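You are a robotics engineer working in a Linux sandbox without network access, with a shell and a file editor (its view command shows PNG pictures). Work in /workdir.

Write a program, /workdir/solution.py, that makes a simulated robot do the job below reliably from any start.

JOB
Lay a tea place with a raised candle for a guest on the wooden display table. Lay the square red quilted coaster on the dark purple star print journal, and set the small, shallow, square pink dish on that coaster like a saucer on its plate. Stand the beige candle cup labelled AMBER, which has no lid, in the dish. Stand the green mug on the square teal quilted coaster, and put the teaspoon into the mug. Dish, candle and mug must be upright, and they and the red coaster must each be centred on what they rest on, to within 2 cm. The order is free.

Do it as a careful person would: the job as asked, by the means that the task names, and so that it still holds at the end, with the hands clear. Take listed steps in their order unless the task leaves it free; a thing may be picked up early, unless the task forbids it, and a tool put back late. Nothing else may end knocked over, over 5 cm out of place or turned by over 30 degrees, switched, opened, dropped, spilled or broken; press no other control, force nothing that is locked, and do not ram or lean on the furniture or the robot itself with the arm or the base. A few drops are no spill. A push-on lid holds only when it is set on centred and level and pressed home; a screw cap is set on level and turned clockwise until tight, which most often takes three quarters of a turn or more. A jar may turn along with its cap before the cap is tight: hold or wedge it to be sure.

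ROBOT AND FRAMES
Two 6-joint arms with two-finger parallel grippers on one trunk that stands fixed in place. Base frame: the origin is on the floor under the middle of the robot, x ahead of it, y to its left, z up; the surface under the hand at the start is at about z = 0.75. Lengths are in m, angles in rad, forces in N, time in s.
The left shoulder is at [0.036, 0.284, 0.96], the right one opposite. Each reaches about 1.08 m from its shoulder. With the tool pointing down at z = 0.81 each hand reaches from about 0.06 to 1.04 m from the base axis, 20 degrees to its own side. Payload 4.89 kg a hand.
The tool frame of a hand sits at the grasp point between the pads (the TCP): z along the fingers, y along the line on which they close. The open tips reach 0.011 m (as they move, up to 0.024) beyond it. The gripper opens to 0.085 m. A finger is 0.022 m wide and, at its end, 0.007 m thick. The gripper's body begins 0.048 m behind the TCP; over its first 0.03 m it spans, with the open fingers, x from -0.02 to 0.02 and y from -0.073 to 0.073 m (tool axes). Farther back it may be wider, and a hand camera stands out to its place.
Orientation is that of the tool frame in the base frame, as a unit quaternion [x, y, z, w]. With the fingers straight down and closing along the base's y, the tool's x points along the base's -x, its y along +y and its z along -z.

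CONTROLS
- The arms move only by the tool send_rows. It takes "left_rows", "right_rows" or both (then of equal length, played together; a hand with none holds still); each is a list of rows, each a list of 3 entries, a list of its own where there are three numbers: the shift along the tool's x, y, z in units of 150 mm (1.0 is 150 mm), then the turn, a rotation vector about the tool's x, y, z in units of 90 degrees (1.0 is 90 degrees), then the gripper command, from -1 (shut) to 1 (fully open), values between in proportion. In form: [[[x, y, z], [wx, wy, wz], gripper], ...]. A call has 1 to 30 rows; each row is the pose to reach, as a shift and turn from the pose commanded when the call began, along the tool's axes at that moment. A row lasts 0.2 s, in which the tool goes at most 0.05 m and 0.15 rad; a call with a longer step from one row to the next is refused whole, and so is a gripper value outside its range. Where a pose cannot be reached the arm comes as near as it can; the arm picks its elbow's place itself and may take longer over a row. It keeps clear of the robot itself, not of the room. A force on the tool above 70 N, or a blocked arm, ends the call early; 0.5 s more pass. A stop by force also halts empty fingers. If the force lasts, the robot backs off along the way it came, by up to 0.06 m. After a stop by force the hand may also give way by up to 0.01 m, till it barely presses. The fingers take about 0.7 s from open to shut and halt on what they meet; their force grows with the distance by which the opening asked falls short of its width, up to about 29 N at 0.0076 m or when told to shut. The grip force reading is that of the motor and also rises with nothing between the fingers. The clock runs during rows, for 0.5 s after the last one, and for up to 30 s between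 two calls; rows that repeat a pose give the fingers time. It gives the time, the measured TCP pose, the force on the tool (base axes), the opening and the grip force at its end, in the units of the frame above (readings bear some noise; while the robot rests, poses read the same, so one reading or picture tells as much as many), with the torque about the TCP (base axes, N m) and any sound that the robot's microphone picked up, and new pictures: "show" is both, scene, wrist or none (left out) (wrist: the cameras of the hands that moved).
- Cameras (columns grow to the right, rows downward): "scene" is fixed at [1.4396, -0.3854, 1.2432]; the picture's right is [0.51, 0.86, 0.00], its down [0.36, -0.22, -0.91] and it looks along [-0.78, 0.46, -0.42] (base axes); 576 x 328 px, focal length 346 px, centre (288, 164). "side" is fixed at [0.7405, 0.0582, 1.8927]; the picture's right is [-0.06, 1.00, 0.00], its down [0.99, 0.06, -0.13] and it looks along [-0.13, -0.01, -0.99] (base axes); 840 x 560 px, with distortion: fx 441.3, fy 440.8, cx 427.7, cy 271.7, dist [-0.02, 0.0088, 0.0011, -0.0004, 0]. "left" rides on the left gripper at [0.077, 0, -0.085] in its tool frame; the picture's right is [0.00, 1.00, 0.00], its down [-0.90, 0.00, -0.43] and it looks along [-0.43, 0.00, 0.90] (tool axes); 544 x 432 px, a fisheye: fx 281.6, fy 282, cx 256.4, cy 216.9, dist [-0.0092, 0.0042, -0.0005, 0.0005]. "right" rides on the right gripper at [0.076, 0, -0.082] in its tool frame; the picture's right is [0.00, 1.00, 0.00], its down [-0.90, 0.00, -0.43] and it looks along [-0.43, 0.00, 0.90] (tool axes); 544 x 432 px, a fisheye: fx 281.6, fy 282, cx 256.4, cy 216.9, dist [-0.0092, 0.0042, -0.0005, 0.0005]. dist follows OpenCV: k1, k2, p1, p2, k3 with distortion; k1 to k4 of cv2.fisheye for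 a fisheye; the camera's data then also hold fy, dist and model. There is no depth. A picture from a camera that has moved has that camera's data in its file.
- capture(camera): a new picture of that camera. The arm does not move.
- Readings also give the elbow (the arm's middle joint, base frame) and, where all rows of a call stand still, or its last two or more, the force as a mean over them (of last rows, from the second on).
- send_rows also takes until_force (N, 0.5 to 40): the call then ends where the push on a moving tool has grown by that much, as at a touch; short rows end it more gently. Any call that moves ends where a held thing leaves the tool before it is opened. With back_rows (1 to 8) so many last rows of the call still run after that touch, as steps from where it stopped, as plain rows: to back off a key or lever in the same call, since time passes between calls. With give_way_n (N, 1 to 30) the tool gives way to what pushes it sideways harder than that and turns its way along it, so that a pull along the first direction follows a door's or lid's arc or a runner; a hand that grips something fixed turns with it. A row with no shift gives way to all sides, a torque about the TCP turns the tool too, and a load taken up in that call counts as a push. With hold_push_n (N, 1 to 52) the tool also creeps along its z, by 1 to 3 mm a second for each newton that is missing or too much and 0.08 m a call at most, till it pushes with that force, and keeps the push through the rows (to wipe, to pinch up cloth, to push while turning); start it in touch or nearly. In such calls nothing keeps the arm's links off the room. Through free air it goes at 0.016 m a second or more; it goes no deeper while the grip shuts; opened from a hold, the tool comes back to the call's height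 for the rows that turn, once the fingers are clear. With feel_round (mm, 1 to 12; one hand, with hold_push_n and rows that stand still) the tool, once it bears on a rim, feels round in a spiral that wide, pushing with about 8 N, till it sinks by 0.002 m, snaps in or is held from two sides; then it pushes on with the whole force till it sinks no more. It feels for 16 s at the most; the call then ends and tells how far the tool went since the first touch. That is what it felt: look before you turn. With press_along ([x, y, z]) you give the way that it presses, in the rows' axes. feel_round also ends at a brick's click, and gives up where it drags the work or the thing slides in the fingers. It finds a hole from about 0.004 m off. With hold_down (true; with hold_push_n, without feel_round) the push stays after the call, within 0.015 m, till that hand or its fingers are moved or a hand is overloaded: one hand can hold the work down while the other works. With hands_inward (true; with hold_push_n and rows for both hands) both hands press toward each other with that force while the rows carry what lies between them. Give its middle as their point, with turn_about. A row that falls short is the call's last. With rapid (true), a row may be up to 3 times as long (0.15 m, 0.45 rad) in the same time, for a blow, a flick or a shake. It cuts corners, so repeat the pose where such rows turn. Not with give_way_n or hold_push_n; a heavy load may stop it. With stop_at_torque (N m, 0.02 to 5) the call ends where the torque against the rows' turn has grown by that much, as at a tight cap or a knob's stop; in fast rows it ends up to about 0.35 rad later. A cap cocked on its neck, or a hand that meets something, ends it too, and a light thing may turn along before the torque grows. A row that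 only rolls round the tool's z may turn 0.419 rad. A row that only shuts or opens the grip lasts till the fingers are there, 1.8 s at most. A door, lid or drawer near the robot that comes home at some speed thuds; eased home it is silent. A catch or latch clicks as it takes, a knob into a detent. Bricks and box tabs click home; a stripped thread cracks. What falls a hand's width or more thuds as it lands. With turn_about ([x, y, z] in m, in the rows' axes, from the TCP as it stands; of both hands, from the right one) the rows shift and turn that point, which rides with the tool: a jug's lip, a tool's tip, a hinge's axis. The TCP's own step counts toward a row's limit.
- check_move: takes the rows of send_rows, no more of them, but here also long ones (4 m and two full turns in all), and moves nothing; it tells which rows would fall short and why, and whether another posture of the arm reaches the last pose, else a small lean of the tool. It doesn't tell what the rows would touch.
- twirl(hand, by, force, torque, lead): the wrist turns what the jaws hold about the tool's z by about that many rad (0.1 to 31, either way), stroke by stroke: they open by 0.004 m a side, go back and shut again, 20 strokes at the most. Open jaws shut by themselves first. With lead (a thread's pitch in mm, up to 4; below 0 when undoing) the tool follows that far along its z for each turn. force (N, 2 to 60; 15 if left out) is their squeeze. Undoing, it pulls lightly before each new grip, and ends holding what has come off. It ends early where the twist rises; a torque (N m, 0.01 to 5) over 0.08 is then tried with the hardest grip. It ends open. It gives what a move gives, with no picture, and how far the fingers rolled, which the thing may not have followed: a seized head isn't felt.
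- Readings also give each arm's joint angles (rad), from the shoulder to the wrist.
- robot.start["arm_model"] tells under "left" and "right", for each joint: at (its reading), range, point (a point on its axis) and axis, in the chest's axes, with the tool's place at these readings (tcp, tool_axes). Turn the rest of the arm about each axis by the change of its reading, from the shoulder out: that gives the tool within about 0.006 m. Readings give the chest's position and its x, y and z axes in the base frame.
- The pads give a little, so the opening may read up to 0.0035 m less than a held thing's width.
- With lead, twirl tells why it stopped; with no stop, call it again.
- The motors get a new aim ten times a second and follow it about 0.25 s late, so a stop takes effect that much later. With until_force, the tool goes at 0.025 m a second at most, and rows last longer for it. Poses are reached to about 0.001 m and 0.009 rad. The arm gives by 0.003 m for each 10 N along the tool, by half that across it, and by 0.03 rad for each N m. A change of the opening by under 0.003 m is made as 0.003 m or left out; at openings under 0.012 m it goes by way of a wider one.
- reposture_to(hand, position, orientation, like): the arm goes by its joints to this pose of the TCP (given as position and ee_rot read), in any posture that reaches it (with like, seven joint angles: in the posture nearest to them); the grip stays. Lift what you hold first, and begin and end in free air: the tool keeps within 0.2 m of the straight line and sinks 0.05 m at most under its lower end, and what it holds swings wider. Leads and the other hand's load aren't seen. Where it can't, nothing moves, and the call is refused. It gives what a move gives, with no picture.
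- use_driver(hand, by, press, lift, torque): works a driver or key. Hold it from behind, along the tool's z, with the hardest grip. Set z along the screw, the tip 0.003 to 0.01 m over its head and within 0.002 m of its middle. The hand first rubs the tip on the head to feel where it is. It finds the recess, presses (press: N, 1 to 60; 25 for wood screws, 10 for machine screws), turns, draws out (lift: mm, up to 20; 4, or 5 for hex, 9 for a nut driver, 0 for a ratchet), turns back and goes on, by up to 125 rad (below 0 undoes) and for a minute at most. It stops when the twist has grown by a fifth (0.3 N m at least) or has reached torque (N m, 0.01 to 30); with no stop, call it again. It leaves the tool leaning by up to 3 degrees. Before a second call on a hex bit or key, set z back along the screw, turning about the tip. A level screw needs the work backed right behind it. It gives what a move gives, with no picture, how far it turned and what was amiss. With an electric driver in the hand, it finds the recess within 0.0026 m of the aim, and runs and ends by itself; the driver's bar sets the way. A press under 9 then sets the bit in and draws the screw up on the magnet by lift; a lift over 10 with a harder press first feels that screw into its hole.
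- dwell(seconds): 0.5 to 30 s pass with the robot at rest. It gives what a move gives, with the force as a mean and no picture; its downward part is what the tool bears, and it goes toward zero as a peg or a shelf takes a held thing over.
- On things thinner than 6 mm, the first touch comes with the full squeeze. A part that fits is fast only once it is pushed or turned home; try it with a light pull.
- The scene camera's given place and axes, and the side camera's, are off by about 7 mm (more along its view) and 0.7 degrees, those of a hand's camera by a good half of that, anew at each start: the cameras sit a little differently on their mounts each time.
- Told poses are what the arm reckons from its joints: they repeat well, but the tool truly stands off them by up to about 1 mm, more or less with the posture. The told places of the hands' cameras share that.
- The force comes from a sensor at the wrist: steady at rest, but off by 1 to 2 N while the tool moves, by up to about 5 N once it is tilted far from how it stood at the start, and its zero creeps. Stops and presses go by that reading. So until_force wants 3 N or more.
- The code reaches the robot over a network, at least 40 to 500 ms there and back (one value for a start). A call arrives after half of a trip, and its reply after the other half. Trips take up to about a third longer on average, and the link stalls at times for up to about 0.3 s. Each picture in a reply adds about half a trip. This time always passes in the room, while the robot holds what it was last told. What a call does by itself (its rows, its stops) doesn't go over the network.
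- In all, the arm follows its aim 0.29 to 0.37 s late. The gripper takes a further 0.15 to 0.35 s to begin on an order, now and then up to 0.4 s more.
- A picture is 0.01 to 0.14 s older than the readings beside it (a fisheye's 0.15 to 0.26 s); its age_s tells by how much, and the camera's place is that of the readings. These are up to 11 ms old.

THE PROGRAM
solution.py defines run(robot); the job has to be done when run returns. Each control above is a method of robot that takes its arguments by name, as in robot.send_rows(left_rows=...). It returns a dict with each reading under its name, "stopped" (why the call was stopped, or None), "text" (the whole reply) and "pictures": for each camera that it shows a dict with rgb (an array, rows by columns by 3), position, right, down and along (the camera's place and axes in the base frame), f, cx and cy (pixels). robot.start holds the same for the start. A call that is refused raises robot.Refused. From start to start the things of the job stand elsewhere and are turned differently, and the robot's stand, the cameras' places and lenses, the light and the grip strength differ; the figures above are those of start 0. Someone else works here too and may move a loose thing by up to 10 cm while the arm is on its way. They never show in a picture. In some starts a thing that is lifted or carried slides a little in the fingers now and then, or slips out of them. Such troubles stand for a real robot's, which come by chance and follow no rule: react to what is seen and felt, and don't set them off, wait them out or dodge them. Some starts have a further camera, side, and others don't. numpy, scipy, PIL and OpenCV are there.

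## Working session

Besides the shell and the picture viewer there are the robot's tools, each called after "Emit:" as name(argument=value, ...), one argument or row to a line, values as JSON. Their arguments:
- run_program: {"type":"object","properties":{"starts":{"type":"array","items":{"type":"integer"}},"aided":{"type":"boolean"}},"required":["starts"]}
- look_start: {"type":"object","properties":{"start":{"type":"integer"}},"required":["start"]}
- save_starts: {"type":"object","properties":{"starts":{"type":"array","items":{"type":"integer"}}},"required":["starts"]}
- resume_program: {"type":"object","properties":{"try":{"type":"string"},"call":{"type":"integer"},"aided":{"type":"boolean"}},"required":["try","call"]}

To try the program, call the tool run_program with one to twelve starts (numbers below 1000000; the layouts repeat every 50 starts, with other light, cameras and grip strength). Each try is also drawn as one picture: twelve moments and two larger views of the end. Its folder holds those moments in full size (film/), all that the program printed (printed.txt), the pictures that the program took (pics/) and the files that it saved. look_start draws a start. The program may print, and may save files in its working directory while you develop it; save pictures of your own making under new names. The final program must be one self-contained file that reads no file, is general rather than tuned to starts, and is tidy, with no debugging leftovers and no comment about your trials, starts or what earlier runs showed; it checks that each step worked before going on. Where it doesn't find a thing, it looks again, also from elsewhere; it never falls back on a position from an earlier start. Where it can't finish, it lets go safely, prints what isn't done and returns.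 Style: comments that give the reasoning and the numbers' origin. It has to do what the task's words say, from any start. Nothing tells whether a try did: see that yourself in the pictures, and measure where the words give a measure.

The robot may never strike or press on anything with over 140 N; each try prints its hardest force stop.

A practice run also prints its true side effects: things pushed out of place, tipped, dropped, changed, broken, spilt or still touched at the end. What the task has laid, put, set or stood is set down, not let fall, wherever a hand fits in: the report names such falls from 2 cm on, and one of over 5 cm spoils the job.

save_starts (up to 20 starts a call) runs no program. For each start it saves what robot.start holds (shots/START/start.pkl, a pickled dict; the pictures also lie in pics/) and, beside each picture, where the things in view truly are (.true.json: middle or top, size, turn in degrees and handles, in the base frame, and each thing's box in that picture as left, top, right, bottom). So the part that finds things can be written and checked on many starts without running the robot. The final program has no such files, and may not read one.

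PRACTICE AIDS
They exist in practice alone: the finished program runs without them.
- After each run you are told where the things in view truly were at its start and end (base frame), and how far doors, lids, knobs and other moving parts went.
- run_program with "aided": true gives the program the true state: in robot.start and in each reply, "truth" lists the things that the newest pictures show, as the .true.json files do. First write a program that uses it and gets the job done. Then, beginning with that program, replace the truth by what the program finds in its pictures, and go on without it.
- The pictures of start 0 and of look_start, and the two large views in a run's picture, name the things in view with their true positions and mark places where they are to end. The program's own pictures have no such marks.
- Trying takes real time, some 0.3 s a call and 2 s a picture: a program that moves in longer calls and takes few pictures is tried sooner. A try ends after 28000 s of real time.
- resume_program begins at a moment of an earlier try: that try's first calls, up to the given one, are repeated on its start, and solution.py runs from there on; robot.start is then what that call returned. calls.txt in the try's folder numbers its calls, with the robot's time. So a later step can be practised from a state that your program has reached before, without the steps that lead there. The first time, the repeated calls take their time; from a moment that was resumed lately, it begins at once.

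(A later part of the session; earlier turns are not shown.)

```bash
cd /workdir/src; cat a_geom.py b_view.py c_things.py
```

```text
import itertools
import math
from collections import namedtuple

import cv2
import numpy as np
from scipy import ndimage, optimize
from scipy.spatial.transform import Rotation

HANDS = ("left", "right")
OTHER = {"left": "right", "right": "left"}
UP = np.array([0.0, 0.0, 1.0])
TABLE_Z = 0.75  # given; wherever a millimetre counts, the height is felt
OPEN = 0.085    # the jaws' full opening


# ---------------------------------------------------------------- poses
# A pose is a 4 x 4 matrix; most functions take stacks of them.

def unit(v):
    return v / np.maximum(np.linalg.norm(v, axis=-1, keepdims=True), 1e-12)


def pose(position=(0, 0, 0), axes=np.eye(3)):
    position, axes = np.asarray(position, float), np.asarray(axes, float)
    out = np.zeros(np.broadcast_shapes(position.shape[:-1], axes.shape[:-2]) + (4, 4))
    out[..., :3, :3], out[..., :3, 3], out[..., 3, 3] = axes, position, 1.0
    return out


def turn(vector):
    vector = np.asarray(vector, float)
    return Rotation.from_rotvec(vector.reshape(-1, 3)).as_matrix().reshape(vector.shape + (3,))


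def turn_vector(axes):
    return Rotation.from_matrix(axes.reshape(-1, 3, 3)).as_rotvec().reshape(axes.shape[:-1])


def yaw_turn(angle):
    return turn(np.multiply.outer(angle, UP))


def yaw_of(frame):
    return np.arctan2(frame[..., 1, 0], frame[..., 0, 0])


def heading(angle):
    return np.stack([np.cos(angle), np.sin(angle), np.zeros_like(angle, float)], -1)


def wrap(angle, period=2 * np.pi):
    return (angle + period / 2) % period - period / 2


def inverse(frame):
    back = np.swapaxes(frame[..., :3, :3], -1, -2)
    return pose(-np.einsum("...ij,...j->...i", back, frame[..., :3, 3]), back)


def apply(frame, points):
    """Points (n, 3) given in a frame, or in each of a stack of frames."""
    return points @ np.swapaxes(frame[..., :3, :3], -1, -2) + frame[..., None, :3, 3]


def shifted(frame, by):
    return pose(frame[..., :3, 3] + by, frame[..., :3, :3])


def tool_axes(azimuth, tilt=0.0, flip=0.0):
    """Fingers leaning by tilt from straight down toward the azimuth, closing on a level line.

    The hand camera is behind the fingers and looks toward the azimuth; flip = 1 turns the
    tool half round, which brings the camera to the upper side of a leaning hand.
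    """
    lean = turn(np.multiply.outer(-np.asarray(tilt, float), [0.0, 1.0, 0.0]))
    return yaw_turn(azimuth) @ lean @ np.diag([-1.0, 1.0, -1.0]) @ yaw_turn(np.pi * np.asarray(flip))


def between(a, b, shares):
    """Poses on the straight way from a to b; the shares become the last axis of the stack."""
    shares = np.asarray(shares, float)[:, None]
    swing = turn_vector(b[..., :3, :3] @ np.swapaxes(a[..., :3, :3], -1, -2))
    way = b[..., :3, 3] - a[..., :3, 3]
    return pose(a[..., None, :3, 3] + shares * way[..., None, :],
                turn(shares * swing[..., None, :]) @ a[..., None, :3, :3])


def grid(*choices):
    """All combinations of the choices, as one flat array for each."""
    return [c.ravel() for c in np.meshgrid(*[np.asarray(c, float) for c in choices], indexing="ij")]


# ---------------------------------------------------------------- the arm's shape

def fingertip(opening):
    """How far the tips reach past the TCP: they swing on 57 mm links, 11 mm open, 24 mm shut."""
    return math.sqrt(0.057 ** 2 - (opening / 2 - 0.006) ** 2) - 0.0327


def hand_balls(opening):
    """The hand as balls (x, y, z, radius) in tool axes, measured in the other hand's pictures."""
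    tip, half = fingertip(opening), opening / 2
    balls = []
    for side in (-1, 1):
        for x in (-0.0075, 0.0, 0.0075):  # a pad, 22 x 7 mm at its end
            balls.append((x, side * (half + 0.0035), tip - 0.0035, 0.0035))
        for x, back in itertools.product((-0.0045, 0.0045), (0.014, 0.028)):  # the finger behind it
            balls.append((x, side * (half + 0.007), tip - back, 0.007))
        knuckle = np.array([0.0, side * (half + 0.016), tip - 0.046, 0.015])
        elbow = np.array([0.0, side * (0.05 + half * 0.2), -0.06 - half * 0.55, 0.014])
        balls += [knuckle, (knuckle + elbow) / 2, elbow]
        balls.append((0.0, side * 0.018, -0.066, 0.02))  # the palm
    balls += [(0.0, 0.0, z, 0.04) for z in (-0.1, -0.13, -0.16)]
    balls += [(0.079, 0.0, -0.096, 0.022), (0.055, 0.0, -0.11, 0.012)]  # camera and stalk
    balls.append((-0.04, 0.0, -0.097, 0.024))  # a box on the body's other side
    return np.array(balls)


class Arm:
    """Closed-form kinematics. The right arm is solved as the mirror image of the left one."""

    # Balls along the links: (from point, to point, shares of the way, radius); radii as seen
    # in pictures of the arm. The points are those that Arm.skeleton returns.
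    LINKS = ((0, 1, np.linspace(0.3, 1, 5), 0.056), (1, 2, (0.5, 1.0), 0.058),
             (2, 3, np.linspace(0.15, 1, 9), 0.042), (3, 4, (-0.15, 0.3, 0.65), 0.04),
             (4, 5, (-0.3, 0.0, 0.35, 0.7), 0.042), (5, 6, (-0.12, 0.0, 0.12, 0.24), 0.041))
    LONG_LINK_BALLS = 16  # so many of them are on the upper arm and the forearm

    def __init__(self, hand, start):
        model = start["arm_model"][hand]
        self.mirror = np.array([1.0, 1.0 if hand == "left" else -1.0, 1.0])
        point = np.array(model["point"]) * self.mirror
        across = np.array(model["axis"][1]) * self.mirror * self.mirror[1]
        along_tool = np.array(model["tool_axes"][2]) * self.mirror
        self.base = point[0] + np.array(start["chest position"]) * self.mirror
        self.limits = np.delete(np.array(model["range"]), 2, axis=0)  # the third entry is no joint
        self.offsets = [(point[k] - point[0]) @ across for k in (1, 3, 5)]
        self.upper = np.linalg.norm(np.cross(point[3] - point[1], across))
        self.fore = np.linalg.norm(np.cross(point[4] - point[3], across))
        to_tcp = np.array(model["tcp"]) * self.mirror - point[5]
        self.tool = to_tcp @ along_tool
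        self.wrist = np.linalg.norm(np.cross(to_tcp, along_tool))

    def _mirrored(self, frame):
        signs = np.append(self.mirror, 1.0)
        return frame * signs[:, None] * signs

    def skeleton(self, joints):
        """Shoulder, both ends of the elbow, three wrist points and TCP; and the tool's pose."""
        q = [joints[..., k, None] for k in range(6)]
        ahead = heading(-joints[..., 0])
        across = np.cross(UP, ahead)

        def slope(angle):
            return np.sin(angle) * ahead + np.cos(angle) * UP

        shoulder = self.base + self.offsets[0] * across
        elbow = self.base + self.offsets[1] * across + self.upper * slope(q[1])
        wrist1 = elbow + self.fore * slope(q[1] + q[2])
        wrist2 = wrist1 + (self.offsets[2] - self.offsets[1]) * across
        axis5 = slope(q[1] + q[2] - q[3] + np.pi / 2)
        wrist3 = wrist2 + self.wrist * axis5
        z = np.cross(across, axis5) * np.sin(q[4]) - across * np.cos(q[4])
        x = np.cross(z, axis5) * np.sin(q[5]) - axis5 * np.cos(q[5])
        tcp = wrist3 + self.tool * z
        points = [shoulder, shoulder + self.upper * slope(q[1]), elbow, wrist1, wrist2, wrist3, tcp]
        tool = pose(tcp, np.stack([x, np.cross(z, x), z], -1))
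        return np.stack(points, -2) * self.mirror, self._mirrored(tool)

    def solve(self, tool):
        """Joint angles in the posture the arm starts in, and the reach to spare in m.

        The spare is negative where the pose is out of reach, close to a joint's end, or close to
        the wrist's singular line; a radian counts as 0.2 m in it.
        """
        tool = self._mirrored(tool)
        x, z = tool[..., :3, 0], tool[..., :3, 2]
        wrist3 = tool[..., :3, 3] - self.tool * z - self.base
        radius = np.maximum(np.hypot(wrist3[..., 0], wrist3[..., 1]), 0.2)
        q1 = np.arcsin(self.offsets[2] / radius) - np.arctan2(wrist3[..., 1], wrist3[..., 0])
        ahead = heading(-q1)
        across = np.cross(UP, ahead)
        axis5 = unit(np.cross(z, across))
        wrist2 = wrist3 - self.wrist * axis5
        out, high = (wrist2 * ahead).sum(-1), wrist2[..., 2]
        span = np.hypot(out, high)
        bend = (span ** 2 - self.upper ** 2 - self.fore ** 2) / (2 * self.upper * self.fore)
        q3 = np.arccos(np.clip(bend, -1, 1))
        q2 = np.arctan2(out, high) - np.arctan2(self.fore * np.sin(q3), self.upper + self.fore * np.cos(q3))
        middle = self.limits[3].mean()
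        q4 = middle + wrap(q2 + q3 + np.pi / 2 - np.arctan2((axis5 * ahead).sum(-1), axis5[..., 2]) - middle)
        q5 = np.arccos(np.clip(-(z * across).sum(-1), -1, 1))
        q6 = np.arctan2((x * np.cross(z, axis5)).sum(-1), -(x * axis5).sum(-1))
        joints = np.stack([q1, q2, q3, q4, q5, q6], -1)
        room = np.minimum(joints - self.limits[:, 0], self.limits[:, 1] - joints)
        room[..., 2] = self.limits[2, 1] - q3  # the stretched end is covered by the span
        room[..., 4] = np.minimum(q5, np.pi - q5) - 0.25
        spare = np.minimum(self.upper + self.fore - span - 0.002, 0.2 * (room.min(-1) - 0.03))
        return joints, np.minimum(spare, radius - 0.21)

    def link_balls(self, joints):
        """Middles (..., n, 3) and radii (n,) of the balls that cover the links."""
        points, _ = self.skeleton(joints)
        middles, radii = [], []
        for a, b, shares, radius in self.LINKS:
            for share in shares:
                middles.append(points[..., a, :] + share * (points[..., b, :] - points[..., a, :]))
                radii.append(radius)
        return np.stack(middles, -2), np.array(radii)


# ---------------------------------------------------------------- pictures

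# Each material's tint (see View._tint) as middles and spreads, read from pictures of it.
COLOURS = {
    "wood": [((0.0, 0.0, -0.2), (0.13, 0.16, 0.9))],
    "red": [((0.68, 0.39, -0.25), (0.33, 0.2, 0.6))],
    "teal": [((-0.92, 0.24, -0.25), (0.3, 0.16, 0.55))],
    "purple": [((-0.18, 0.8, -0.42), (0.16, 0.24, 0.45))],
    "pink": [((-0.15, 0.36, 0.52), (0.12, 0.12, 0.35)), ((-0.05, 0.36, 0.15), (0.12, 0.12, 0.4))],
    "beige": [((-0.22, 0.17, 0.4), (0.11, 0.11, 0.45)), ((-0.15, 0.07, 0.05), (0.08, 0.1, 0.4))],
    "green": [((-0.88, -0.33, -0.75), (0.4, 0.28, 0.8))],
    "grey": [((-0.32, 0.3, 0.0), (0.16, 0.17, 1.6))],
}


class View:
    """One picture of a hand's fisheye camera."""

    def __init__(self, hand, picture, tool, opening, robot_balls, mounts):
        self.hand, self.tool, self.opening = hand, tool, opening
        self.robot_balls, self.mounts = robot_balls, mounts
        self.rgb = cv2.GaussianBlur(np.asarray(picture["rgb"], np.float32), (0, 0), 0.6)
        axes = np.stack([picture["right"], picture["down"], picture["along"]], -1)
        self.told = pose(picture["position"], Rotation.from_matrix(axes).as_matrix())
        self.focal = np.array([picture["f"], picture["fy"]])
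        self.centre = np.array([picture["cx"], picture["cy"]])
        self.bend = np.append(np.asarray(picture["dist"])[::-1], 1.0)
        self.mask_robot()
        self.tint = self._tint()

    @property
    def frame(self):
        """The camera's pose, with the error of its mount taken out."""
        return self.told @ self.mounts[self.hand]

    def pixels(self, local):
        side = np.maximum(np.hypot(local[..., 0], local[..., 1]), 1e-9)
        angle = np.arctan2(side, local[..., 2])
        return self.centre + self.focal * local[..., :2] * (angle * np.polyval(self.bend, angle ** 2) / side)[..., None]

    def project(self, points):
        frame = self.frame
        return self.pixels((points - frame[:3, 3]) @ frame[:3, :3])

    def local_rays(self, pixels):
        flat = (pixels - self.centre) / self.focal
        bent = np.linalg.norm(flat, axis=-1, keepdims=True)
        angle = bent
        for _ in range(4):
            angle = bent / np.polyval(self.bend, angle ** 2)
        return np.concatenate([unit(flat) * np.sin(angle), np.cos(angle)], -1)

    def mask_robot(self):
        """Mark the pixels that show the room: inside the lens's circle and not on the robot."""
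        mask = np.zeros(self.rgb.shape[:2], np.uint8)
        cv2.circle(mask, tuple(int(c) for c in self.centre), int(1.04 * self.focal[0]), 1, -1)
        to_camera = inverse(self.frame) @ self.tool
        tip, half = fingertip(self.opening), self.opening / 2
        # Cross sections (half width in x, y from and to, z) along a finger, its links and the palm.
        parts = (((0.011, half - 0.001, half + 0.012, tip + 0.001), (0.013, half - 0.001, half + 0.018, tip - 0.04)),
                 ((0.019, half - 0.002, half + 0.03, tip - 0.042), (0.02, 0.012, 0.072, -0.08)),
                 ((0.022, -0.01, 0.022, -0.05), (0.038, -0.01, 0.035, -0.088)))
        for side, part in itertools.product((-1, 1), parts):
            corners = np.array([(x, side * y, z) for w, y0, y1, z in part for x in (-w, w) for y in (y0, y1)])
            halfway = (corners[:, None] + corners).reshape(-1, 3) / 2  # the fisheye bends straight edges
            cv2.fillConvexPoly(mask, cv2.convexHull(np.int32(self.pixels(apply(to_camera, halfway)))), 0)
        local = apply(inverse(self.frame), self.robot_balls[:, :3])
        for spot, middle, radius in zip(self.pixels(local), local, self.robot_balls[:, 3]):
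            if middle[2] > 0:
                size = 1.3 * self.focal[0] * np.arcsin(min(1.0, radius / np.linalg.norm(middle)))
                cv2.circle(mask, (int(spot[0]), int(spot[1])), int(size), 0, -1)
        self.valid = cv2.erode(mask, np.ones((7, 7), np.uint8), borderValue=0)

    def _tint(self):
        """Per pixel log(red / green), log(blue / green) and log brightness, less those of the wood.

        Measuring against the table takes out each picture's exposure and colour cast.
        """
        log = np.log(self.rgb + 8)
        tint = np.stack([log[..., 0] - log[..., 1], log[..., 2] - log[..., 1], log.mean(-1)], -1)
        wood = np.float32([0.38, -0.41, 4.72])  # the table's usual look, to begin with
        values, valid = self.from_above(Patch((0.3, -0.6), (1.05, 0.5), 0.005), TABLE_Z, tint)
        values = values[valid]
        for spread in (0.14, 0.08):
            like = values[np.abs(values - wood)[:, :2].max(-1) < spread]
            if len(like) > 150:
                wood = np.median(like, 0)
        return tint - wood

    def like(self, colour):
        """From 0 to 1 per pixel, how well it fits one of COLOURS."""
        off = [(((self.tint - np.float32(middle)) / np.float32(spread)) ** 2).sum(-1)
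               for middle, spread in COLOURS[colour]]
        return 1 / (1 + np.min(off, 0) ** 2)

    def sample(self, pixels, image=None, how=cv2.INTER_LINEAR):
        """The image (by default the colours) at pixels (a, b, 2), and where that is valid."""
        pixels = np.ascontiguousarray(pixels, np.float32)
        values = cv2.remap(self.rgb if image is None else image, pixels, None, how)
        return values, cv2.remap(self.valid, pixels, None, cv2.INTER_NEAREST) > 0

    def at(self, points, image, how=cv2.INTER_LINEAR):
        """The image where a list of points appears, and where that is valid."""
        pixels = np.zeros((-(-len(points) // 1000) * 1000 + 1000, 2))  # remap wants a modest 2D table
        pixels[:len(points)] = self.project(points)
        values, valid = self.sample(pixels.reshape(-1, 1000, 2), image, how)
        return values.reshape((-1,) + image.shape[2:])[:len(points)], valid.ravel()[:len(points)]

    def from_above(self, patch, height, image=None):
        """The picture laid out flat on a level patch."""
        return self.sample(self.project(patch.points(height)), image)


class Patch:
    """A level grid of square cells: rows run along x, columns along y."""

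    def __init__(self, low, high, cell):
        self.low, self.cell = np.asarray(low, float)[:2], cell
        self.shape = tuple(np.round((np.asarray(high)[:2] - self.low) / cell).astype(int) + 1)

    def points(self, height):
        rows, columns = np.indices(self.shape, np.float32)
        return np.stack([self.low[0] + rows * self.cell, self.low[1] + columns * self.cell,
                         np.full(self.shape, height, np.float32)], -1)

    def place(self, index):
        return self.low + np.asarray(index) * self.cell


# All that the hands can reach of the table, with a margin.
AREA_LOW, AREA_HIGH = (0.18, -0.62), (1.2, 0.66)


def grey(rgb):
    return np.uint8(np.clip(rgb @ np.float32([0.4, 0.4, 0.2]), 0, 255))


def calibrate(views, mounts):
    """Find how the two hand cameras truly sit on their mounts, and store that in mounts.

    They are told to about 4 mm and 0.4 degrees, but the candle has only 2 mm of play in the dish.
    The arms' poses are good, so the mounts are shifted and turned until the rays to each spot
    that was seen twice meet. Returns how many such pairs agree.
    """
    patch = Patch((0.2, -0.55), (1.1, 0.6), 0.00125)
    sift = cv2.SIFT_create(nfeatures=700, contrastThreshold=0.02)
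    seen = []
    for view in views:
        # Laid flat on the table, the pictures look alike from every side.
        flat, valid = view.from_above(patch, TABLE_Z + 0.008)
        near = np.linalg.norm(patch.points(TABLE_Z) - view.frame[:3, 3], axis=-1) < 0.65
        keys, looks = sift.detectAndCompute(grey(flat), cv2.erode(np.uint8(valid & near), np.ones((11, 11))))
        if len(keys) < 5:
            continue
        # SIFT's doubled first octave sets its points off by a quarter of a pixel.
        spots = patch.place(np.array([k.pt[::-1] for k in keys]) - 0.25)
        spots = np.column_stack([spots, np.full(len(spots), TABLE_Z + 0.008)])
        seen.append((view, unit((spots - view.frame[:3, 3]) @ view.frame[:3, :3]), looks, spots))
    pairs = []
    for (i, a), (j, b) in itertools.combinations(enumerate(seen), 2):
        for best, second in cv2.BFMatcher().knnMatch(a[2], b[2], k=2):
            m, n = best.queryIdx, best.trainIdx
            if best.distance < 0.7 * second.distance and np.linalg.norm(a[3][m] - b[3][n]) < 0.06:
                pairs.append((i, j, *a[1][m], *b[1][n]))
    if len(pairs) < 50:
        return 0
    pairs = np.array(pairs)
    first, second = pairs[:, 0].astype(int), pairs[:, 1].astype(int)
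    told = np.array([s[0].told for s in seen])
    which = np.array([HANDS.index(s[0].hand) for s in seen])
    scale = np.tile([0.004] * 3 + [0.007] * 3, 2)

    def corrections(guess):
        guess = (guess * scale).reshape(2, 6)
        return pose(guess[:, :3], turn(guess[:, 3:]))

    def gaps(guess):
        frames = told @ corrections(guess)[which]
        a = np.einsum("nij,nj->ni", frames[first, :3, :3], pairs[:, 2:5])
        b = np.einsum("nij,nj->ni", frames[second, :3, :3], pairs[:, 5:8])
        return (unit(np.cross(a, b)) * (frames[second, :3, 3] - frames[first, :3, 3])).sum(-1)

    # Close neighbours match in great numbers but tell little, so every pair of views counts alike.
    _, group, counts = np.unique(pairs[:, :2], axis=0, return_inverse=True, return_counts=True)
    weight = np.sqrt(np.minimum(1.0, 15.0 / counts[group.ravel()]))
    guess = np.zeros(12)
    for noise in (0.004, 0.0015, 0.0007):
        def misfit(g, noise=noise):
            gap = gaps(g) / noise
            return np.concatenate([weight * np.sign(gap) * np.sqrt(np.log1p(gap ** 2)), g])
        guess = optimize.least_squares(misfit, guess).x
    mounts.update(zip(HANDS, corrections(guess)))
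    for view in views:
        view.mask_robot()
    return int((np.abs(gaps(guess)) < 0.001).sum())


def stereo_points(a, b):
    """Points on the surfaces that two views from side by side both show."""
    line = b.frame[:3, 3] - a.frame[:3, 3]
    x = unit(line)
    y = unit(np.cross(a.frame[:3, 2], x))
    z = np.cross(x, y)
    # Each row is one plane through both cameras, each column an angle within it, so a spot
    # keeps its row. The angular pitch is that of the fisheye's own pixels.
    pitch, reach = 1 / 280.0, 96
    swing, nod = np.meshgrid(np.arange(-300 - reach, 300) * pitch, np.arange(-220, 200) * pitch)
    rays = np.sin(swing)[..., None] * x + np.cos(swing)[..., None] * (
        np.sin(nod)[..., None] * y + np.cos(nod)[..., None] * z)
    (first, valid), (second, valid2) = [v.sample(v.pixels(rays @ v.frame[:3, :3])) for v in (a, b)]
    matcher = cv2.StereoSGBM_create(0, reach, 5, P1=500, P2=3000, disp12MaxDiff=1, preFilterCap=31,
                                    uniquenessRatio=12, speckleWindowSize=150, speckleRange=1,
                                    mode=cv2.STEREO_SGBM_MODE_HH)
    shift = matcher.compute(np.uint8(first), np.uint8(second)) / 16.0
    rows, columns = np.nonzero(valid & (shift > 8))
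    shift = shift[rows, columns]
    good = valid2[rows, np.clip(np.round(columns - shift).astype(int), 0, None)]
    rows, columns, apart = rows[good], columns[good], shift[good] * pitch
    distance = np.linalg.norm(line) * np.cos(swing[rows, columns] - apart) / np.sin(apart)
    return a.frame[:3, 3] + rays[rows, columns] * distance[:, None]


# ---------------------------------------------------------------- the things of the job

class Shape(namedtuple("Shape", "label half height corner colour")):
    """An upright prism with rounded corners; its frame sits at the middle of its foot."""

    def distance(self, frame, points):
        local = (points - frame[:3, 3]) @ frame[:3, :3]
        flat = np.abs(local[..., :2]) - (np.array(self.half) - self.corner)
        flat = np.linalg.norm(np.maximum(flat, 0), axis=-1) + np.minimum(flat.max(-1), 0) - self.corner
        high = np.abs(local[..., 2] - self.height / 2) - self.height / 2
        return np.hypot(np.maximum(flat, 0), np.maximum(high, 0)) + np.minimum(np.maximum(flat, high), 0)

    def outline(self, count, height=0.0):
        """Points spread round the outline at this height, and the outward directions there."""
        if self.corner == self.half[0]:
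            normals = heading(np.arange(count) * 2 * np.pi / count)
            return normals * self.corner + height * UP, normals
        side, share = grid(range(4), np.linspace(-1, 1, count // 4))
        normals = np.round(heading(side * np.pi / 2))
        half = np.array([*self.half, 0.0])
        points = normals * half + np.cross(UP, normals) * (half - self.corner) * share[:, None]
        return points + height * UP, normals

    def skin(self):
        """Points that stand for the thing when it is carried: its two outlines and its foot."""
        foot = self.outline(24)[0]
        return np.concatenate([foot, foot[::3] / 2, foot[::2] + self.height * UP])


# Sizes in m, measured on the things themselves. The spoon's x runs from handle to bowl.
SHAPES = {
    "red": Shape("red coaster", (0.07, 0.07), 0.005, 0.008, "red"),
    "teal": Shape("teal coaster", (0.07, 0.07), 0.005, 0.008, "teal"),
    "journal": Shape("journal", (0.065, 0.09), 0.016, 0.004, "purple"),
    "dish": Shape("pink dish", (0.04, 0.04), 0.022, 0.005, "pink"),
    "candle": Shape("candle", (0.034, 0.034), 0.088, 0.034, "beige"),
    "mug": Shape("mug", (0.039, 0.039), 0.095, 0.039, "green"),
    "handle": Shape("mug's handle", (0.02, 0.007), 0.088, 0.004, "green"),
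    "spoon": Shape("teaspoon", (0.07, 0.012), 0.012, 0.006, "grey"),
}
HANDLE_AT = pose((0.057, 0, 0))  # the handle in the mug's frame
DISH_FLOOR, MUG_FLOOR = 0.004, 0.005
SUPPORT = {"red": "journal", "dish": "red", "candle": "dish", "mug": "teal", "spoon": "mug"}


def same_place(name, a, b):
    return np.abs(apply(a - b, SHAPES[name].skin())).max() < 0.008
```

```bash
cd /workdir/src; cat d_world.py e_rig.py f_plan.py
```

```text
# ---------------------------------------------------------------- what is in the way

def clutter_points(pairs):
    """Surface points above the table (x, y, z, area seen), without those that other views refute."""
    clouds, ranges = [], []
    for a, b in pairs:
        points = stereo_points(a, b)
        distance = np.linalg.norm(points - a.frame[:3, 3], axis=-1)
        column, row = np.clip(np.round(a.project(points)), 0, np.array(a.valid.shape[::-1]) - 1).astype(int).T
        image = np.full(a.valid.shape, np.inf, np.float32)
        np.minimum.at(image, (row, column), distance)
        image = cv2.erode(image, np.ones((3, 3)))
        ranges.append(np.where(np.isfinite(image), image, 0).astype(np.float32))
        # Stereo's error grows with the square of the distance: about 1 cm at 0.6 m.
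        keep = ((points[:, 2] > TABLE_Z + 0.008 + 0.05 * distance ** 2) & (distance < 0.8)
                & (points[:, :2] > AREA_LOW).all(-1) & (points[:, :2] < AREA_HIGH).all(-1))
        clouds.append(np.column_stack([points, 2 * (np.minimum(distance, 0.5) / a.focal[0]) ** 2])[keep][::2])
    cloud = np.concatenate(clouds)
    points, backed, refuted = cloud[:, :3], np.zeros(len(cloud)), np.zeros(len(cloud))
    for (a, b), image in zip(pairs, ranges):
        distance = np.linalg.norm(points - a.frame[:3, 3], axis=-1)
        seen, valid = a.at(points, image, cv2.INTER_NEAREST)
        slack = 0.008 + 0.07 * distance ** 2
        backed += valid & (np.abs(seen - distance) < slack)
        refuted += 0.6 * (valid & (seen > distance + 2 * slack))
        for view in (a, b):  # bare wood behind a point shows that nothing is there
            wood, valid = view.at(points, cv2.erode(view.like("wood"), np.ones((3, 3))))
            refuted += 0.6 * (valid & (wood > 0.6))
    return cloud[backed > refuted]


class World:
    """The job's things as shapes, all else as a map of distances, and the robot itself."""

    CELL, HEIGHT = 0.005, 0.42

    def __init__(self, arms):
        self.arms, self.things, self.clutter = arms, {}, None
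        self.patch = Patch(AREA_LOW, AREA_HIGH, self.CELL)

    def shapes(self, skip=()):
        """The shapes and frames of the job's things; the mug's handle goes where the mug goes."""
        found = [(SHAPES[name], frame) for name, frame in self.things.items() if name not in skip]
        if "mug" in self.things and "handle" not in skip:
            found.append((SHAPES["handle"], self.things["mug"] @ HANDLE_AT))
        return found

    def map_clutter(self, cloud):
        """Turn surface points into a map of distances. Whatever lies under a surface is solid."""
        for shape, frame in self.shapes():
            cloud = cloud[shape.distance(frame, cloud[:, :3]) > 0.016]
        levels = np.arange(0, self.HEIGHT, self.CELL)
        index = np.round((cloud[:, :3] - (*self.patch.low, TABLE_Z)) / self.CELL).astype(int)
        area = np.zeros(self.patch.shape + levels.shape, np.float32)
        np.add.at(area, tuple(np.minimum(index, np.array(area.shape) - 1).T), cloud[:, 3] / self.CELL ** 2)
        # A true surface fills its cells about once over; stray points are thin or lie beside it.
        near = ndimage.gaussian_filter(area, 0.6)
        solid = (ndimage.uniform_filter(area, 3) > 0.1) & (near > 0.4 * ndimage.maximum_filter(near, 5))
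        heights = (solid * levels).max(-1)
        heights = np.maximum(heights, ndimage.grey_closing(heights, 3))
        heights[heights > 0.25] = self.HEIGHT  # thin handles and levers may stand on what is tall
        self.heights = heights
        solid = (levels <= heights[..., None]) & (heights[..., None] > 0)
        self.clutter = np.float32(ndimage.distance_transform_edt(~solid) * self.CELL) if solid.any() else None

    def room(self, points, skip=()):
        """Each point's distance to the clutter and to the job's things, up to 0.15 m."""
        room = np.full(points.shape[:-1], 0.15)
        if self.clutter is not None:
            index = (points.reshape(-1, 3) - (*self.patch.low, TABLE_Z)).T / self.CELL
            mapped = ndimage.map_coordinates(self.clutter, index, order=1, mode="nearest").reshape(room.shape)
            room = np.minimum(room, mapped)
        for shape, frame in self.shapes(skip):
            near = ((points - frame[:3, 3]) ** 2).sum(-1) < 0.22 ** 2
            room[near] = np.minimum(room[near], shape.distance(frame, points[near]))
        return room

    def robot_balls(self, hand, tools, opening):
        """The hand's and then the links' balls (..., n, 4) at these poses, and the reach to spare."""
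        joints, spare = self.arms[hand].solve(tools)
        links, link_radii = self.arms[hand].link_balls(joints)
        own = hand_balls(opening)
        middles = np.concatenate([apply(tools, own[:, :3]), links], -2)
        radii = np.broadcast_to(np.concatenate([own[:, 3], link_radii]), middles.shape[:-1])
        return np.concatenate([middles, radii[..., None]], -1), spare

    def clearance(self, hand, tools, opening, other, touching=(), skip=()):
        """The least gap, in m, between an arm and anything else, for a stack of tool poses.

        other holds the other arm's balls. The fingers may come close to the table and to the
        things named in touching; things in skip are left out. A pose out of reach gives -1.
        """
        flat = tools.reshape(-1, 4, 4)
        result = np.full(len(flat), -1.0)
        reached = np.flatnonzero(self.arms[hand].solve(flat)[1] > 0)
        other = np.broadcast_to(other, tools.shape[:-2] + other.shape[-2:]).reshape((-1,) + other.shape[-2:])
        for some in np.array_split(reached, 1 + len(reached) // 1000):
            if len(some):
                result[some] = self._gaps(hand, flat[some], opening, other[some], touching, skip)
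        return result.reshape(tools.shape[:-2])

    def _gaps(self, hand, tools, opening, other, touching, skip):
        balls, spare = self.robot_balls(hand, tools, opening)
        middles, radii = balls[..., :3], balls[0, :, 3]
        finger = radii < 0.01
        room = np.minimum(self.room(middles, (*skip, *touching)), middles[..., 2] - TABLE_Z + 0.03 * finger)
        for name in touching:  # the hand is placed by this thing, so a gap to it is worth three of others
            gap = SHAPES[name].distance(self.things[name], middles[:, ~finger]) - radii[~finger]
            room[:, ~finger] = np.minimum(room[:, ~finger], radii[~finger] + 3 * gap)
        # The robot's own crossbar ends at x = 0.17 m, z = 0.81 m; its mast stands at the origin.
        room = np.minimum(room, np.maximum(middles[..., 0] - 0.17, middles[..., 2] - 0.81))
        room = np.minimum(room, np.hypot(middles[..., 0], middles[..., 1]) - 0.05)
        gaps = np.minimum((room - radii).min(-1), spare + 0.01)
        # The robot keeps about a centimetre from itself of its own accord, so that is left free.
        in_hand = np.arange(len(radii)) < len(hand_balls(opening))
        long_links = balls[:, ~in_hand][:, :Arm.LONG_LINK_BALLS]
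        return np.minimum.reduce([gaps, ball_gap(balls[:, ~finger], other[:, other[0, :, 3] > 0.01]) - 0.01,
                                  ball_gap(balls[:, in_hand & ~finger], long_links) - 0.01])


def ball_gap(a, b):
    """The least gap between two sets of balls, for each entry of a stack."""
    square = (a[..., :3] ** 2).sum(-1)[..., None] + (b[..., :3] ** 2).sum(-1)[..., None, :] \
        - 2 * a[..., :3] @ np.swapaxes(b[..., :3], -1, -2)
    return (np.sqrt(np.maximum(square, 0)) - a[..., 3, None] - b[..., None, :, 3]).min((-1, -2))


# ---------------------------------------------------------------- moving the arms

PARK = {hand: pose((0.36, side * 0.45, 1.12), tool_axes(0.0)) for hand, side in zip(HANDS, (1, -1))}
CAMERA_AT = (0.077, 0.0, -0.085)  # in the tool's frame
STEREO_STEP = 0.06


class Trouble(Exception):
    """A step did not go as planned; the job looks again and tries anew."""


def steps_along(path, shift, swing):
    """How many rows of this shift and swing it takes to get to each pose of a path."""
    moved = np.linalg.norm(np.diff(path[..., :3, 3], axis=-2), axis=-1)
    turned = np.linalg.norm(turn_vector(path[..., 1:, :3, :3] @ np.swapaxes(path[..., :-1, :3, :3], -1, -2)), axis=-1)
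    steps = np.cumsum(np.maximum(moved / shift, turned / swing), -1)
    return np.concatenate([np.zeros_like(steps[..., :1]), steps], -1)


def margins(path, ends, end_gaps, full):
    """The gap wanted along a path: the full margin, and less next to an end that is tighter."""
    away = np.linalg.norm(path[..., None, :3, 3] - ends[:, :3, 3], axis=-1)
    return np.minimum((np.maximum(end_gaps - 0.3 * np.abs(end_gaps), -0.03) + 0.15 * away).min(-1), full)


class Rig:
    """The robot, commanded by poses in the base frame."""

    def __init__(self, robot):
        self.robot, self.reading = robot, robot.start
        self.world = World({hand: Arm(hand, robot.start) for hand in HANDS})
        self.mounts = {hand: np.eye(4) for hand in HANDS}
        self.asked = {hand: OPEN for hand in HANDS}
        self.random = np.random.default_rng(0)

    def tool(self, hand):
        return pose(self.reading[hand + "_position"], Rotation.from_quat(self.reading[hand + "_ee_rot"]).as_matrix())

    def opening(self, hand):
        return float(np.clip(self.reading[hand + "_width"], 0, OPEN))

    def balls(self, hand):
        return self.world.robot_balls(hand, self.tool(hand), self.opening(hand))[0]

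    def view(self, hand):
        links = self.balls(hand)[len(hand_balls(OPEN)):][:Arm.LONG_LINK_BALLS]
        return View(hand, self.robot.capture(camera=hand)["pictures"][hand], self.tool(hand), self.opening(hand),
                    np.concatenate([links, self.balls(OTHER[hand])]), self.mounts)

    def clearance(self, hand, tools, opening=None, **exceptions):
        opening = self.opening(hand) if opening is None else opening
        return self.world.clearance(hand, tools, opening, self.balls(OTHER[hand]), **exceptions)

    def _send(self, rows, **options):
        """Send each hand's poses as one call. Returns why the call stopped, or None."""
        call = {}
        for hand, poses in rows.items():
            local = inverse(self.tool(hand)) @ poses
            grip = float(np.clip(2 * self.asked[hand] / OPEN - 1, -1, 1))
            call[hand + "_rows"] = [[shift, swing, grip] for shift, swing in zip(
                (local[:, :3, 3] / 0.15).tolist(), (turn_vector(local[:, :3, :3]) / (np.pi / 2)).tolist())]
        try:
            self.reading = self.robot.send_rows(**call, **options)
        except self.robot.Refused as refusal:
            raise Trouble(f"a move was refused: {refusal}") from refusal
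        return self.reading["stopped"]

    def play(self, paths, speed=0.2, settle=2, **options):
        """Lead the hands through their lists of poses, in step. Returns why it stopped, or None."""
        paths = {hand: np.concatenate([self.tool(hand)[None], np.reshape(path, (-1, 4, 4))])
                 for hand, path in paths.items()}
        shift, swing = 0.2 * speed, min(0.125, 0.03 + 0.5 * speed)  # a row lasts 0.2 s
        steps = np.cumsum(np.max([np.diff(steps_along(p, shift, swing), prepend=0) for p in paths.values()], 0))
        # Rows grow and shrink at the ends of a quick move, so that nothing is jerked.
        ramp = [0.35, 0.7] if speed > 0.04 and steps[-1] > 2.5 else []
        sizes = np.array(ramp + [1.0] * max(1, math.ceil(steps[-1] - 2 * sum(ramp))) + ramp[::-1])
        places = np.interp(np.cumsum(sizes) / sizes.sum() * steps[-1], steps, np.arange(len(steps)))
        places = np.append(places[:-1], [len(steps) - 1.0] * (1 + settle))
        legs = np.minimum(places.astype(int), len(steps) - 2)
        rows = {hand: np.array([between(path[leg], path[leg + 1], [place - leg])[0] for leg, place in zip(legs, places)])
                for hand, path in paths.items()}
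        for some in np.array_split(np.arange(len(places)), math.ceil(len(places) / 30)):
            stopped = self._send({hand: poses[some] for hand, poses in rows.items()}, **options)
            if stopped:
                return stopped
        return None

    def move(self, paths, **options):
        """Like play, for moves that nothing should stop."""
        stopped = self.play(paths, **options)
        if stopped:
            raise Trouble(stopped.split(";")[0])
        for hand, path in paths.items():
            if np.linalg.norm(self.tool(hand)[:3, 3] - np.reshape(path, (-1, 4, 4))[-1, :3, 3]) > 0.012:
                raise Trouble(f"the {hand} hand fell short of its goal")

    def grip(self, openings):
        """Open or shut the jaws where they stand; a row that only grips waits for the fingers."""
        self.asked.update(openings)
        self._send({hand: self.tool(hand)[None] for hand in openings})

    def route(self, hand, goal):
        """A clear way for the empty hand, straight in joint space between a few stops; or None."""
        arm = self.world.arms[hand]
        ends = np.array([self.tool(hand), goal])
        first, last = arm.solve(ends)[0]
        end_gaps = self.clearance(hand, ends)
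        best, best_slack = None, -0.004
        for count, stops in ((1, 0), (30, 1), (60, 2), (150, 2)):
            shares = np.sort(self.random.uniform(0, 1, (count, stops, 1)), 1)
            detour = self.random.uniform((-0.2, -0.12, 0.0), (0.04, 0.12, 0.22), (count, stops, 3))
            joints = np.broadcast_to([first, last], (count, 2, 6))
            if stops:
                middle = arm.solve(shifted(arm.skeleton(first + shares * (last - first))[1], detour))[0]
                joints = np.concatenate([joints[:, :1], middle, joints[:, 1:]], 1)
            share = np.linspace(0, 1, 1 + 48 // (stops + 1))[1:, None]
            joints = (joints[:, :-1, None] + share * np.diff(joints, axis=1)[:, :, None]).reshape(count, -1, 6)
            paths = arm.skeleton(joints)[1]
            slack = np.minimum((self.clearance(hand, paths) - margins(paths, ends, end_gaps, 0.03)).min(-1), 0)
            choice = np.argmax(slack * 1000 - steps_along(paths, 0.04, 0.125)[:, -1] / 30)
            if slack[choice] > best_slack:
                best, best_slack = np.concatenate([paths[choice, :-1], goal[None]]), slack[choice]
            if best_slack == 0:
                break
        return best

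    def travel(self, hand, goal):
        path = self.route(hand, goal)
        if path is None:
            raise Trouble(f"the {hand} hand has no clear way")
        self.move({hand: path})

    def park(self, hand):
        if np.abs(self.tool(hand) - PARK[hand]).max() > 0.02:
            self.travel(hand, PARK[hand])

    def viewpoint(self, hand, target, azimuth, distance=0.32):
        """A free pose from which a hand sees the target, from about that side; or None."""
        off, tilt, scale = grid(np.radians([0, -20, 20, -45, 45, -80, 80, -120, 120, 180]),
                                np.radians([0, 15, 30, 45]), (0.85, 1.0, 1.2, 1.45))
        axes = tool_axes(azimuth + off, tilt)
        # The picture is free of fingers 17 degrees from the tool's z, toward their side.
        sight = axes @ (-math.sin(0.3), 0, math.cos(0.3)) * distance * scale[:, None]
        tools = pose(target - sight - axes @ CAMERA_AT, axes)
        gap = np.minimum(*[self.clearance(hand, tools @ pose((0, side * STEREO_STEP / 2, 0))) for side in (-1, 1)])
        line = target - unit(sight)[:, None] * np.arange(0.1, 0.26, 0.03)[:, None]
        free = self.world.room(line).min(-1)
        score = np.minimum(gap, 0.05) + np.minimum(free, 0.02) - 0.012 * np.abs(off) - 0.006 * tilt - 0.03 * np.abs(scale - 1)
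        score[gap < 0.015] = -1
        return tools[np.argmax(score)] if score.max() > -1 else None


# ---------------------------------------------------------------- choosing grips and ways

AMPLE, TOO_TIGHT = 0.025, -0.006  # gaps; the balls and the map are some 6 mm fatter than life
HOVER = 0.07   # hands come and go straight down and up by this much, and look from there
CLAMP = dict(hold_push_n=10, hands_inward=True)  # well above the 2 N by which the force readings waver

# holds: for each hand a stack of tool poses in the thing's frame; opening: the jaws' on the way in
# and out; width: what lies between them; cost: for each pose, how much clearance it is worth less.
Grips = namedtuple("Grips", "holds opening width cost")
Plan = namedtuple("Plan", "name holds opening width goal gap")


def finger_drop(width, tilt):
    """How far below the TCP the lowest corner of a leaning finger is; a pad is 22 mm wide."""
    return fingertip(width) * np.cos(tilt) + 0.011 * np.sin(tilt)


def grips_for(name):
    """The ways to hold a thing. Leaning hands and shallow grips reach farther, at a cost."""
    quarter = np.arange(4) * np.pi / 2
    if name == "red":
        # The coaster is stiff and wider than the jaws, so it is clamped between both hands: each
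        # sets the sides of its two fingers against an edge, with its camera on the outside.
        return [Grips({hand: pose(-0.081 * heading(quarter + half) + (fingertip(opening) + 0.001) * UP,
                                  tool_axes(quarter + half)) for hand, half in zip(HANDS, (0, np.pi))},
                      opening, None, np.full(4, cost)) for opening, cost in ((0.06, 0.0), (0.03, 0.004))]
    # Each way: the TCP ahead of the thing's middle, beside it and over its foot; opening; width; cost.
    if name == "spoon":
        # Leaning toward the bowl shares the turn into the mug between picking up and setting down.
        azimuth, tilt, flip = grid([0], np.radians([0, 10, 20, 30]), (0, 1))
        ways = [(-0.055, 0, finger_drop(0.008, tilt) + 0.001, 0.03, 0.008, 0.0)]
    elif name == "dish":  # across it, with 2.5 mm of play a side, or by one wall
        azimuth, tilt, flip, back = grid(quarter, np.radians([0, 15, 30, 38, 44, 50, 55]), (0, 1), (0.008, 0.025))
        ways = [(-back * np.sin(tilt) ** 0.5, 0, finger_drop(0.08, tilt) + 0.003, OPEN, 0.08, 0.2 * back)]
        ways += [(-back * np.sin(tilt) ** 0.5, wall, finger_drop(0.004, tilt) + DISH_FLOOR + 0.003, 0.024, 0.004,
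                  0.003 + 0.2 * back) for wall in (-0.038, 0.038)]
    else:  # round things across, near the top, where they hang steady and the palm is free
        azimuth, tilt, flip, back = grid(np.radians(np.arange(0, 360, 6)),
                                         np.radians([0, 15, 30, 40, 48, 55, 61, 67, 73]), (0, 1), (0, 0.009))
        ways = [(-back * np.sin(tilt), 0, SHAPES[name].height - 0.02 + 0.006 * np.sin(tilt), OPEN,
                 2 * SHAPES[name].corner, 0.5 * back)]
    found = []
    for ahead, aside, height, opening, width, cost in ways:
        place = np.reshape(ahead, (-1, 1)) * heading(azimuth) + aside * heading(azimuth + np.pi / 2) + height[:, None] * UP
        holds = pose(place, tool_axes(azimuth, tilt, flip))
        some = np.unique(holds.round(5) + 0.0, axis=0, return_index=True)[1]
        found += [Grips({hand: holds[some]}, opening, width, (cost + 0.008 * tilt)[some]) for hand in HANDS]
    return found


def goals_for(name, things):
    """The frames in which a thing may end, and a cost for each."""
    support = SUPPORT[name]
    yaw = np.radians(np.arange(0, 360, 15.0))
    level = DISH_FLOOR if support == "dish" else MUG_FLOOR if support == "mug" else SHAPES[support].height
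    frames = pose(things[support][:3, 3] + level * UP, yaw_turn(yaw_of(things[support]) + yaw))
    if name == "mug":  # its middle is 19 mm from its axis if the handle counts; this suits both
        frames = frames @ pose((-0.008, 0, 0))
    if name == "spoon":  # bowl down on one side of the floor, handle just off the opposite rim
        frames = frames @ pose((0.014, 0, 0.0), turn((0, np.radians(66), 0))) @ pose((-0.07, 0, -0.006))
    squared = name in ("red", "dish")  # these look right with their edges along those beneath
    return frames, 0.004 * squared * (np.abs(wrap(yaw, np.pi / 2)) > 0.01)


def with_parts(name):
    return (name, "handle") if name == "mug" else (name,)


def hold_clearance(world, frames, holds, opening, **exceptions):
    """The least gap of the arms that hold a thing in these frames; an idle arm is parked."""
    tools = {hand: frames @ hold for hand, hold in holds.items()}
    return np.min([world.clearance(hand, tools[hand], opening, world.robot_balls(
        OTHER[hand], tools.get(OTHER[hand], PARK[OTHER[hand]]), opening)[0], **exceptions) for hand in holds], 0)


def hover_clearance(world, frames, holds, opening, **exceptions):
    """The same for the whole way straight down to those frames."""
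    return np.min([hold_clearance(world, shifted(frames, lift * UP), holds, opening, **exceptions)
                   for lift in (0.0, HOVER / 2, HOVER)], 0)


def carry_route(world, name, start, goal, holds, opening, random):
    """Frames for carrying a thing from above its place to above its goal, and the slack in m.

    It stays as low as the things under it allow, so it has little way to fall if it slips.
    """
    skin, skip = SHAPES[name].skin(), with_parts(name)
    if name == "mug":
        skin = np.concatenate([skin, apply(HANDLE_AT, SHAPES["handle"].skin()[::2])])
    share = np.linspace(0, 1, 25)
    straight = between(start, goal, share)
    straight = shifted(straight, (TABLE_Z - apply(straight, skin)[..., 2].min(-1))[:, None] * UP)
    # Margins of 12 mm for the thing and 20 mm for the arms.
    margin = margins(straight, straight[:1], max(world.room(apply(start, skin), (*skip, SUPPORT[name])).min(), 0), 0.012)
    wanted = margins(straight, straight[[0, -1]], hold_clearance(
        world, np.array([start, goal]), holds, opening, skip=skip, touching=(SUPPORT[name],)), 0.02)
    lifts = np.concatenate([np.arange(0.014, 0.07, 0.008), np.arange(0.07, 0.2, 0.015)])
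    best = (-np.inf, None, -1.0)
    for bulge in [np.zeros((2, 3))] + list(random.normal(0, 1, (14, 2, 3)) * [[0.06, 0.06, 0], [0.03, 0.03, 0]]):
        frames = shifted(straight, np.sin(np.pi * share[:, None] * [1, 2]) @ bulge)
        free = world.room(apply(frames, skin) + lifts[:, None, None, None] * UP, skip).min(-1) > margin
        if not free[-1].all():
            continue
        need = ndimage.maximum_filter1d(lifts[np.argmax(free, 0)], 3)
        paths = shifted(frames, np.maximum(need, np.array([0.0, 0.035, 0.06, 0.1, 0.15])[:, None])[..., None] * UP)
        slack = np.minimum((hold_clearance(world, paths, holds, opening, skip=skip) - wanted).min(-1), 0)
        score = 10 * slack - (paths[..., 2, 3] - straight[:, 2, 3]).mean(-1) - 0.1 * np.abs(bulge).sum()
        if score.max() > best[0]:
            best = (score.max(), paths[np.argmax(score)], slack[np.argmax(score)])
    return best[1:]


def rate_goals(world, name, holds, opening, goals):
    """For holds (n, 1) and goals (m): the room there, and a cost for how far the joints must turn."""
    room = hover_clearance(world, goals, holds, opening, touching=(SUPPORT[name],), skip=with_parts(name))
    if name == "mug":  # the handle needs room, too
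        handle = apply(goals @ HANDLE_AT, SHAPES["handle"].skin()) + 0.025 * UP
        room = np.minimum(room, world.room(handle, ("mug", "handle", "teal")).min(-1))
    turning = sum(np.abs(world.arms[hand].solve(goals @ hold)[0] - world.arms[hand].solve(world.things[name] @ hold)[0]).max(-1)
                  for hand, hold in holds.items())
    return room, 0.002 * turning


def plan_move(world, name, random, goals=None):
    """The grip and the goal with the most room at both ends and a clear way between; or None."""
    start = world.things[name]
    goals, goal_cost = goals or goals_for(name, world.things)
    options = []
    for grips in grips_for(name):
        pick = hover_clearance(world, start, grips.holds, grips.opening, touching=(name,))
        worth = np.minimum(pick, AMPLE) - grips.cost
        some = [k for k in np.argsort(-worth - random.uniform(0, 0.001, len(worth)))[:24] if pick[k] > TOO_TIGHT]
        if not some:
            continue
        holds = {hand: hold[some, None] for hand, hold in grips.holds.items()}
        place, turning = rate_goals(world, name, holds, grips.opening, goals)
        gap = np.minimum(pick[some, None], place)
        score = np.minimum(gap, AMPLE) + 0.1 * np.minimum(np.maximum(pick[some, None], place), AMPLE) \
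            - grips.cost[some, None] - goal_cost - turning
        for k, goal in enumerate(np.argmax(score, 1)):
            if gap[k, goal] > TOO_TIGHT:
                options.append((score[k, goal], Plan(name, {hand: hold[k, 0] for hand, hold in holds.items()},
                                                     grips.opening, grips.width, goals[goal], gap[k, goal])))
    for _, plan in sorted(options, key=lambda option: -option[0])[:6]:
        if carry_route(world, name, start, plan.goal, plan.holds, plan.opening, random)[1] > TOO_TIGHT:
            return plan
    return None


def best_goal(world, plan):
    """The goal that suits a thing that is in hand already; or None."""
    goals, cost = goals_for(plan.name, world.things)
    room, turning = rate_goals(world, plan.name, plan.holds, plan.opening, goals)
    best = np.argmax(np.minimum(room, AMPLE) - cost - turning)
    return goals[best] if room[best] > TOO_TIGHT else None


def plan_slide(world):
    """A short slide that gives the hands more room beside the red coaster; or None.

    It never goes toward the robot, where the table's edge is.
    """
    start = world.things["red"]
    x, y, yaw = grid((0, 0.02, 0.04), np.arange(-0.075, 0.08, 0.015), np.radians(np.arange(-40, 41, 10)))
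    goals = pose(start[:3, 3] + np.stack([x, y, 0 * x], -1), yaw_turn(yaw) @ start[:3, :3])
    rim = world.room(apply(between(start, goals, np.linspace(0, 1, 7)), SHAPES["red"].outline(40, 0.003)[0]), ("red",))
    free = rim.min((-1, -2)) >= min(rim[0, 0].min(), 0.01) - 0.002
    goals, effort = goals[free], (0.05 * np.hypot(x, y) + 0.004 * np.abs(yaw))[free]
    room = np.max([hover_clearance(world, goals[:, None], grips.holds, grips.opening, skip=("red",)) - grips.cost
                   for grips in grips_for("red")], (0, 2))
    best = np.argmax(np.minimum(room, 0.018) - effort)
    if effort[best] < 1e-6:
        return None
    # Both fingertips press on its top, well apart, so that it turns with them.
    holds = pose((fingertip(0.07) + SHAPES["red"].height) * UP, tool_axes(np.radians(np.arange(0, 360, 30.0))))
    way = between(start, goals[best], np.linspace(0, 1, 5))[:, None]
    gaps = {hand: hover_clearance(world, way, {hand: holds}, 0.07, skip=("red",)).min(0) for hand in HANDS}
    hand = max(HANDS, key=lambda h: gaps[h].max())
    if gaps[hand].max() < 0:
        return None
    return Plan("red", {hand: holds[np.argmax(gaps[hand])]}, 0.07, None, goals[best], room[best])
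```

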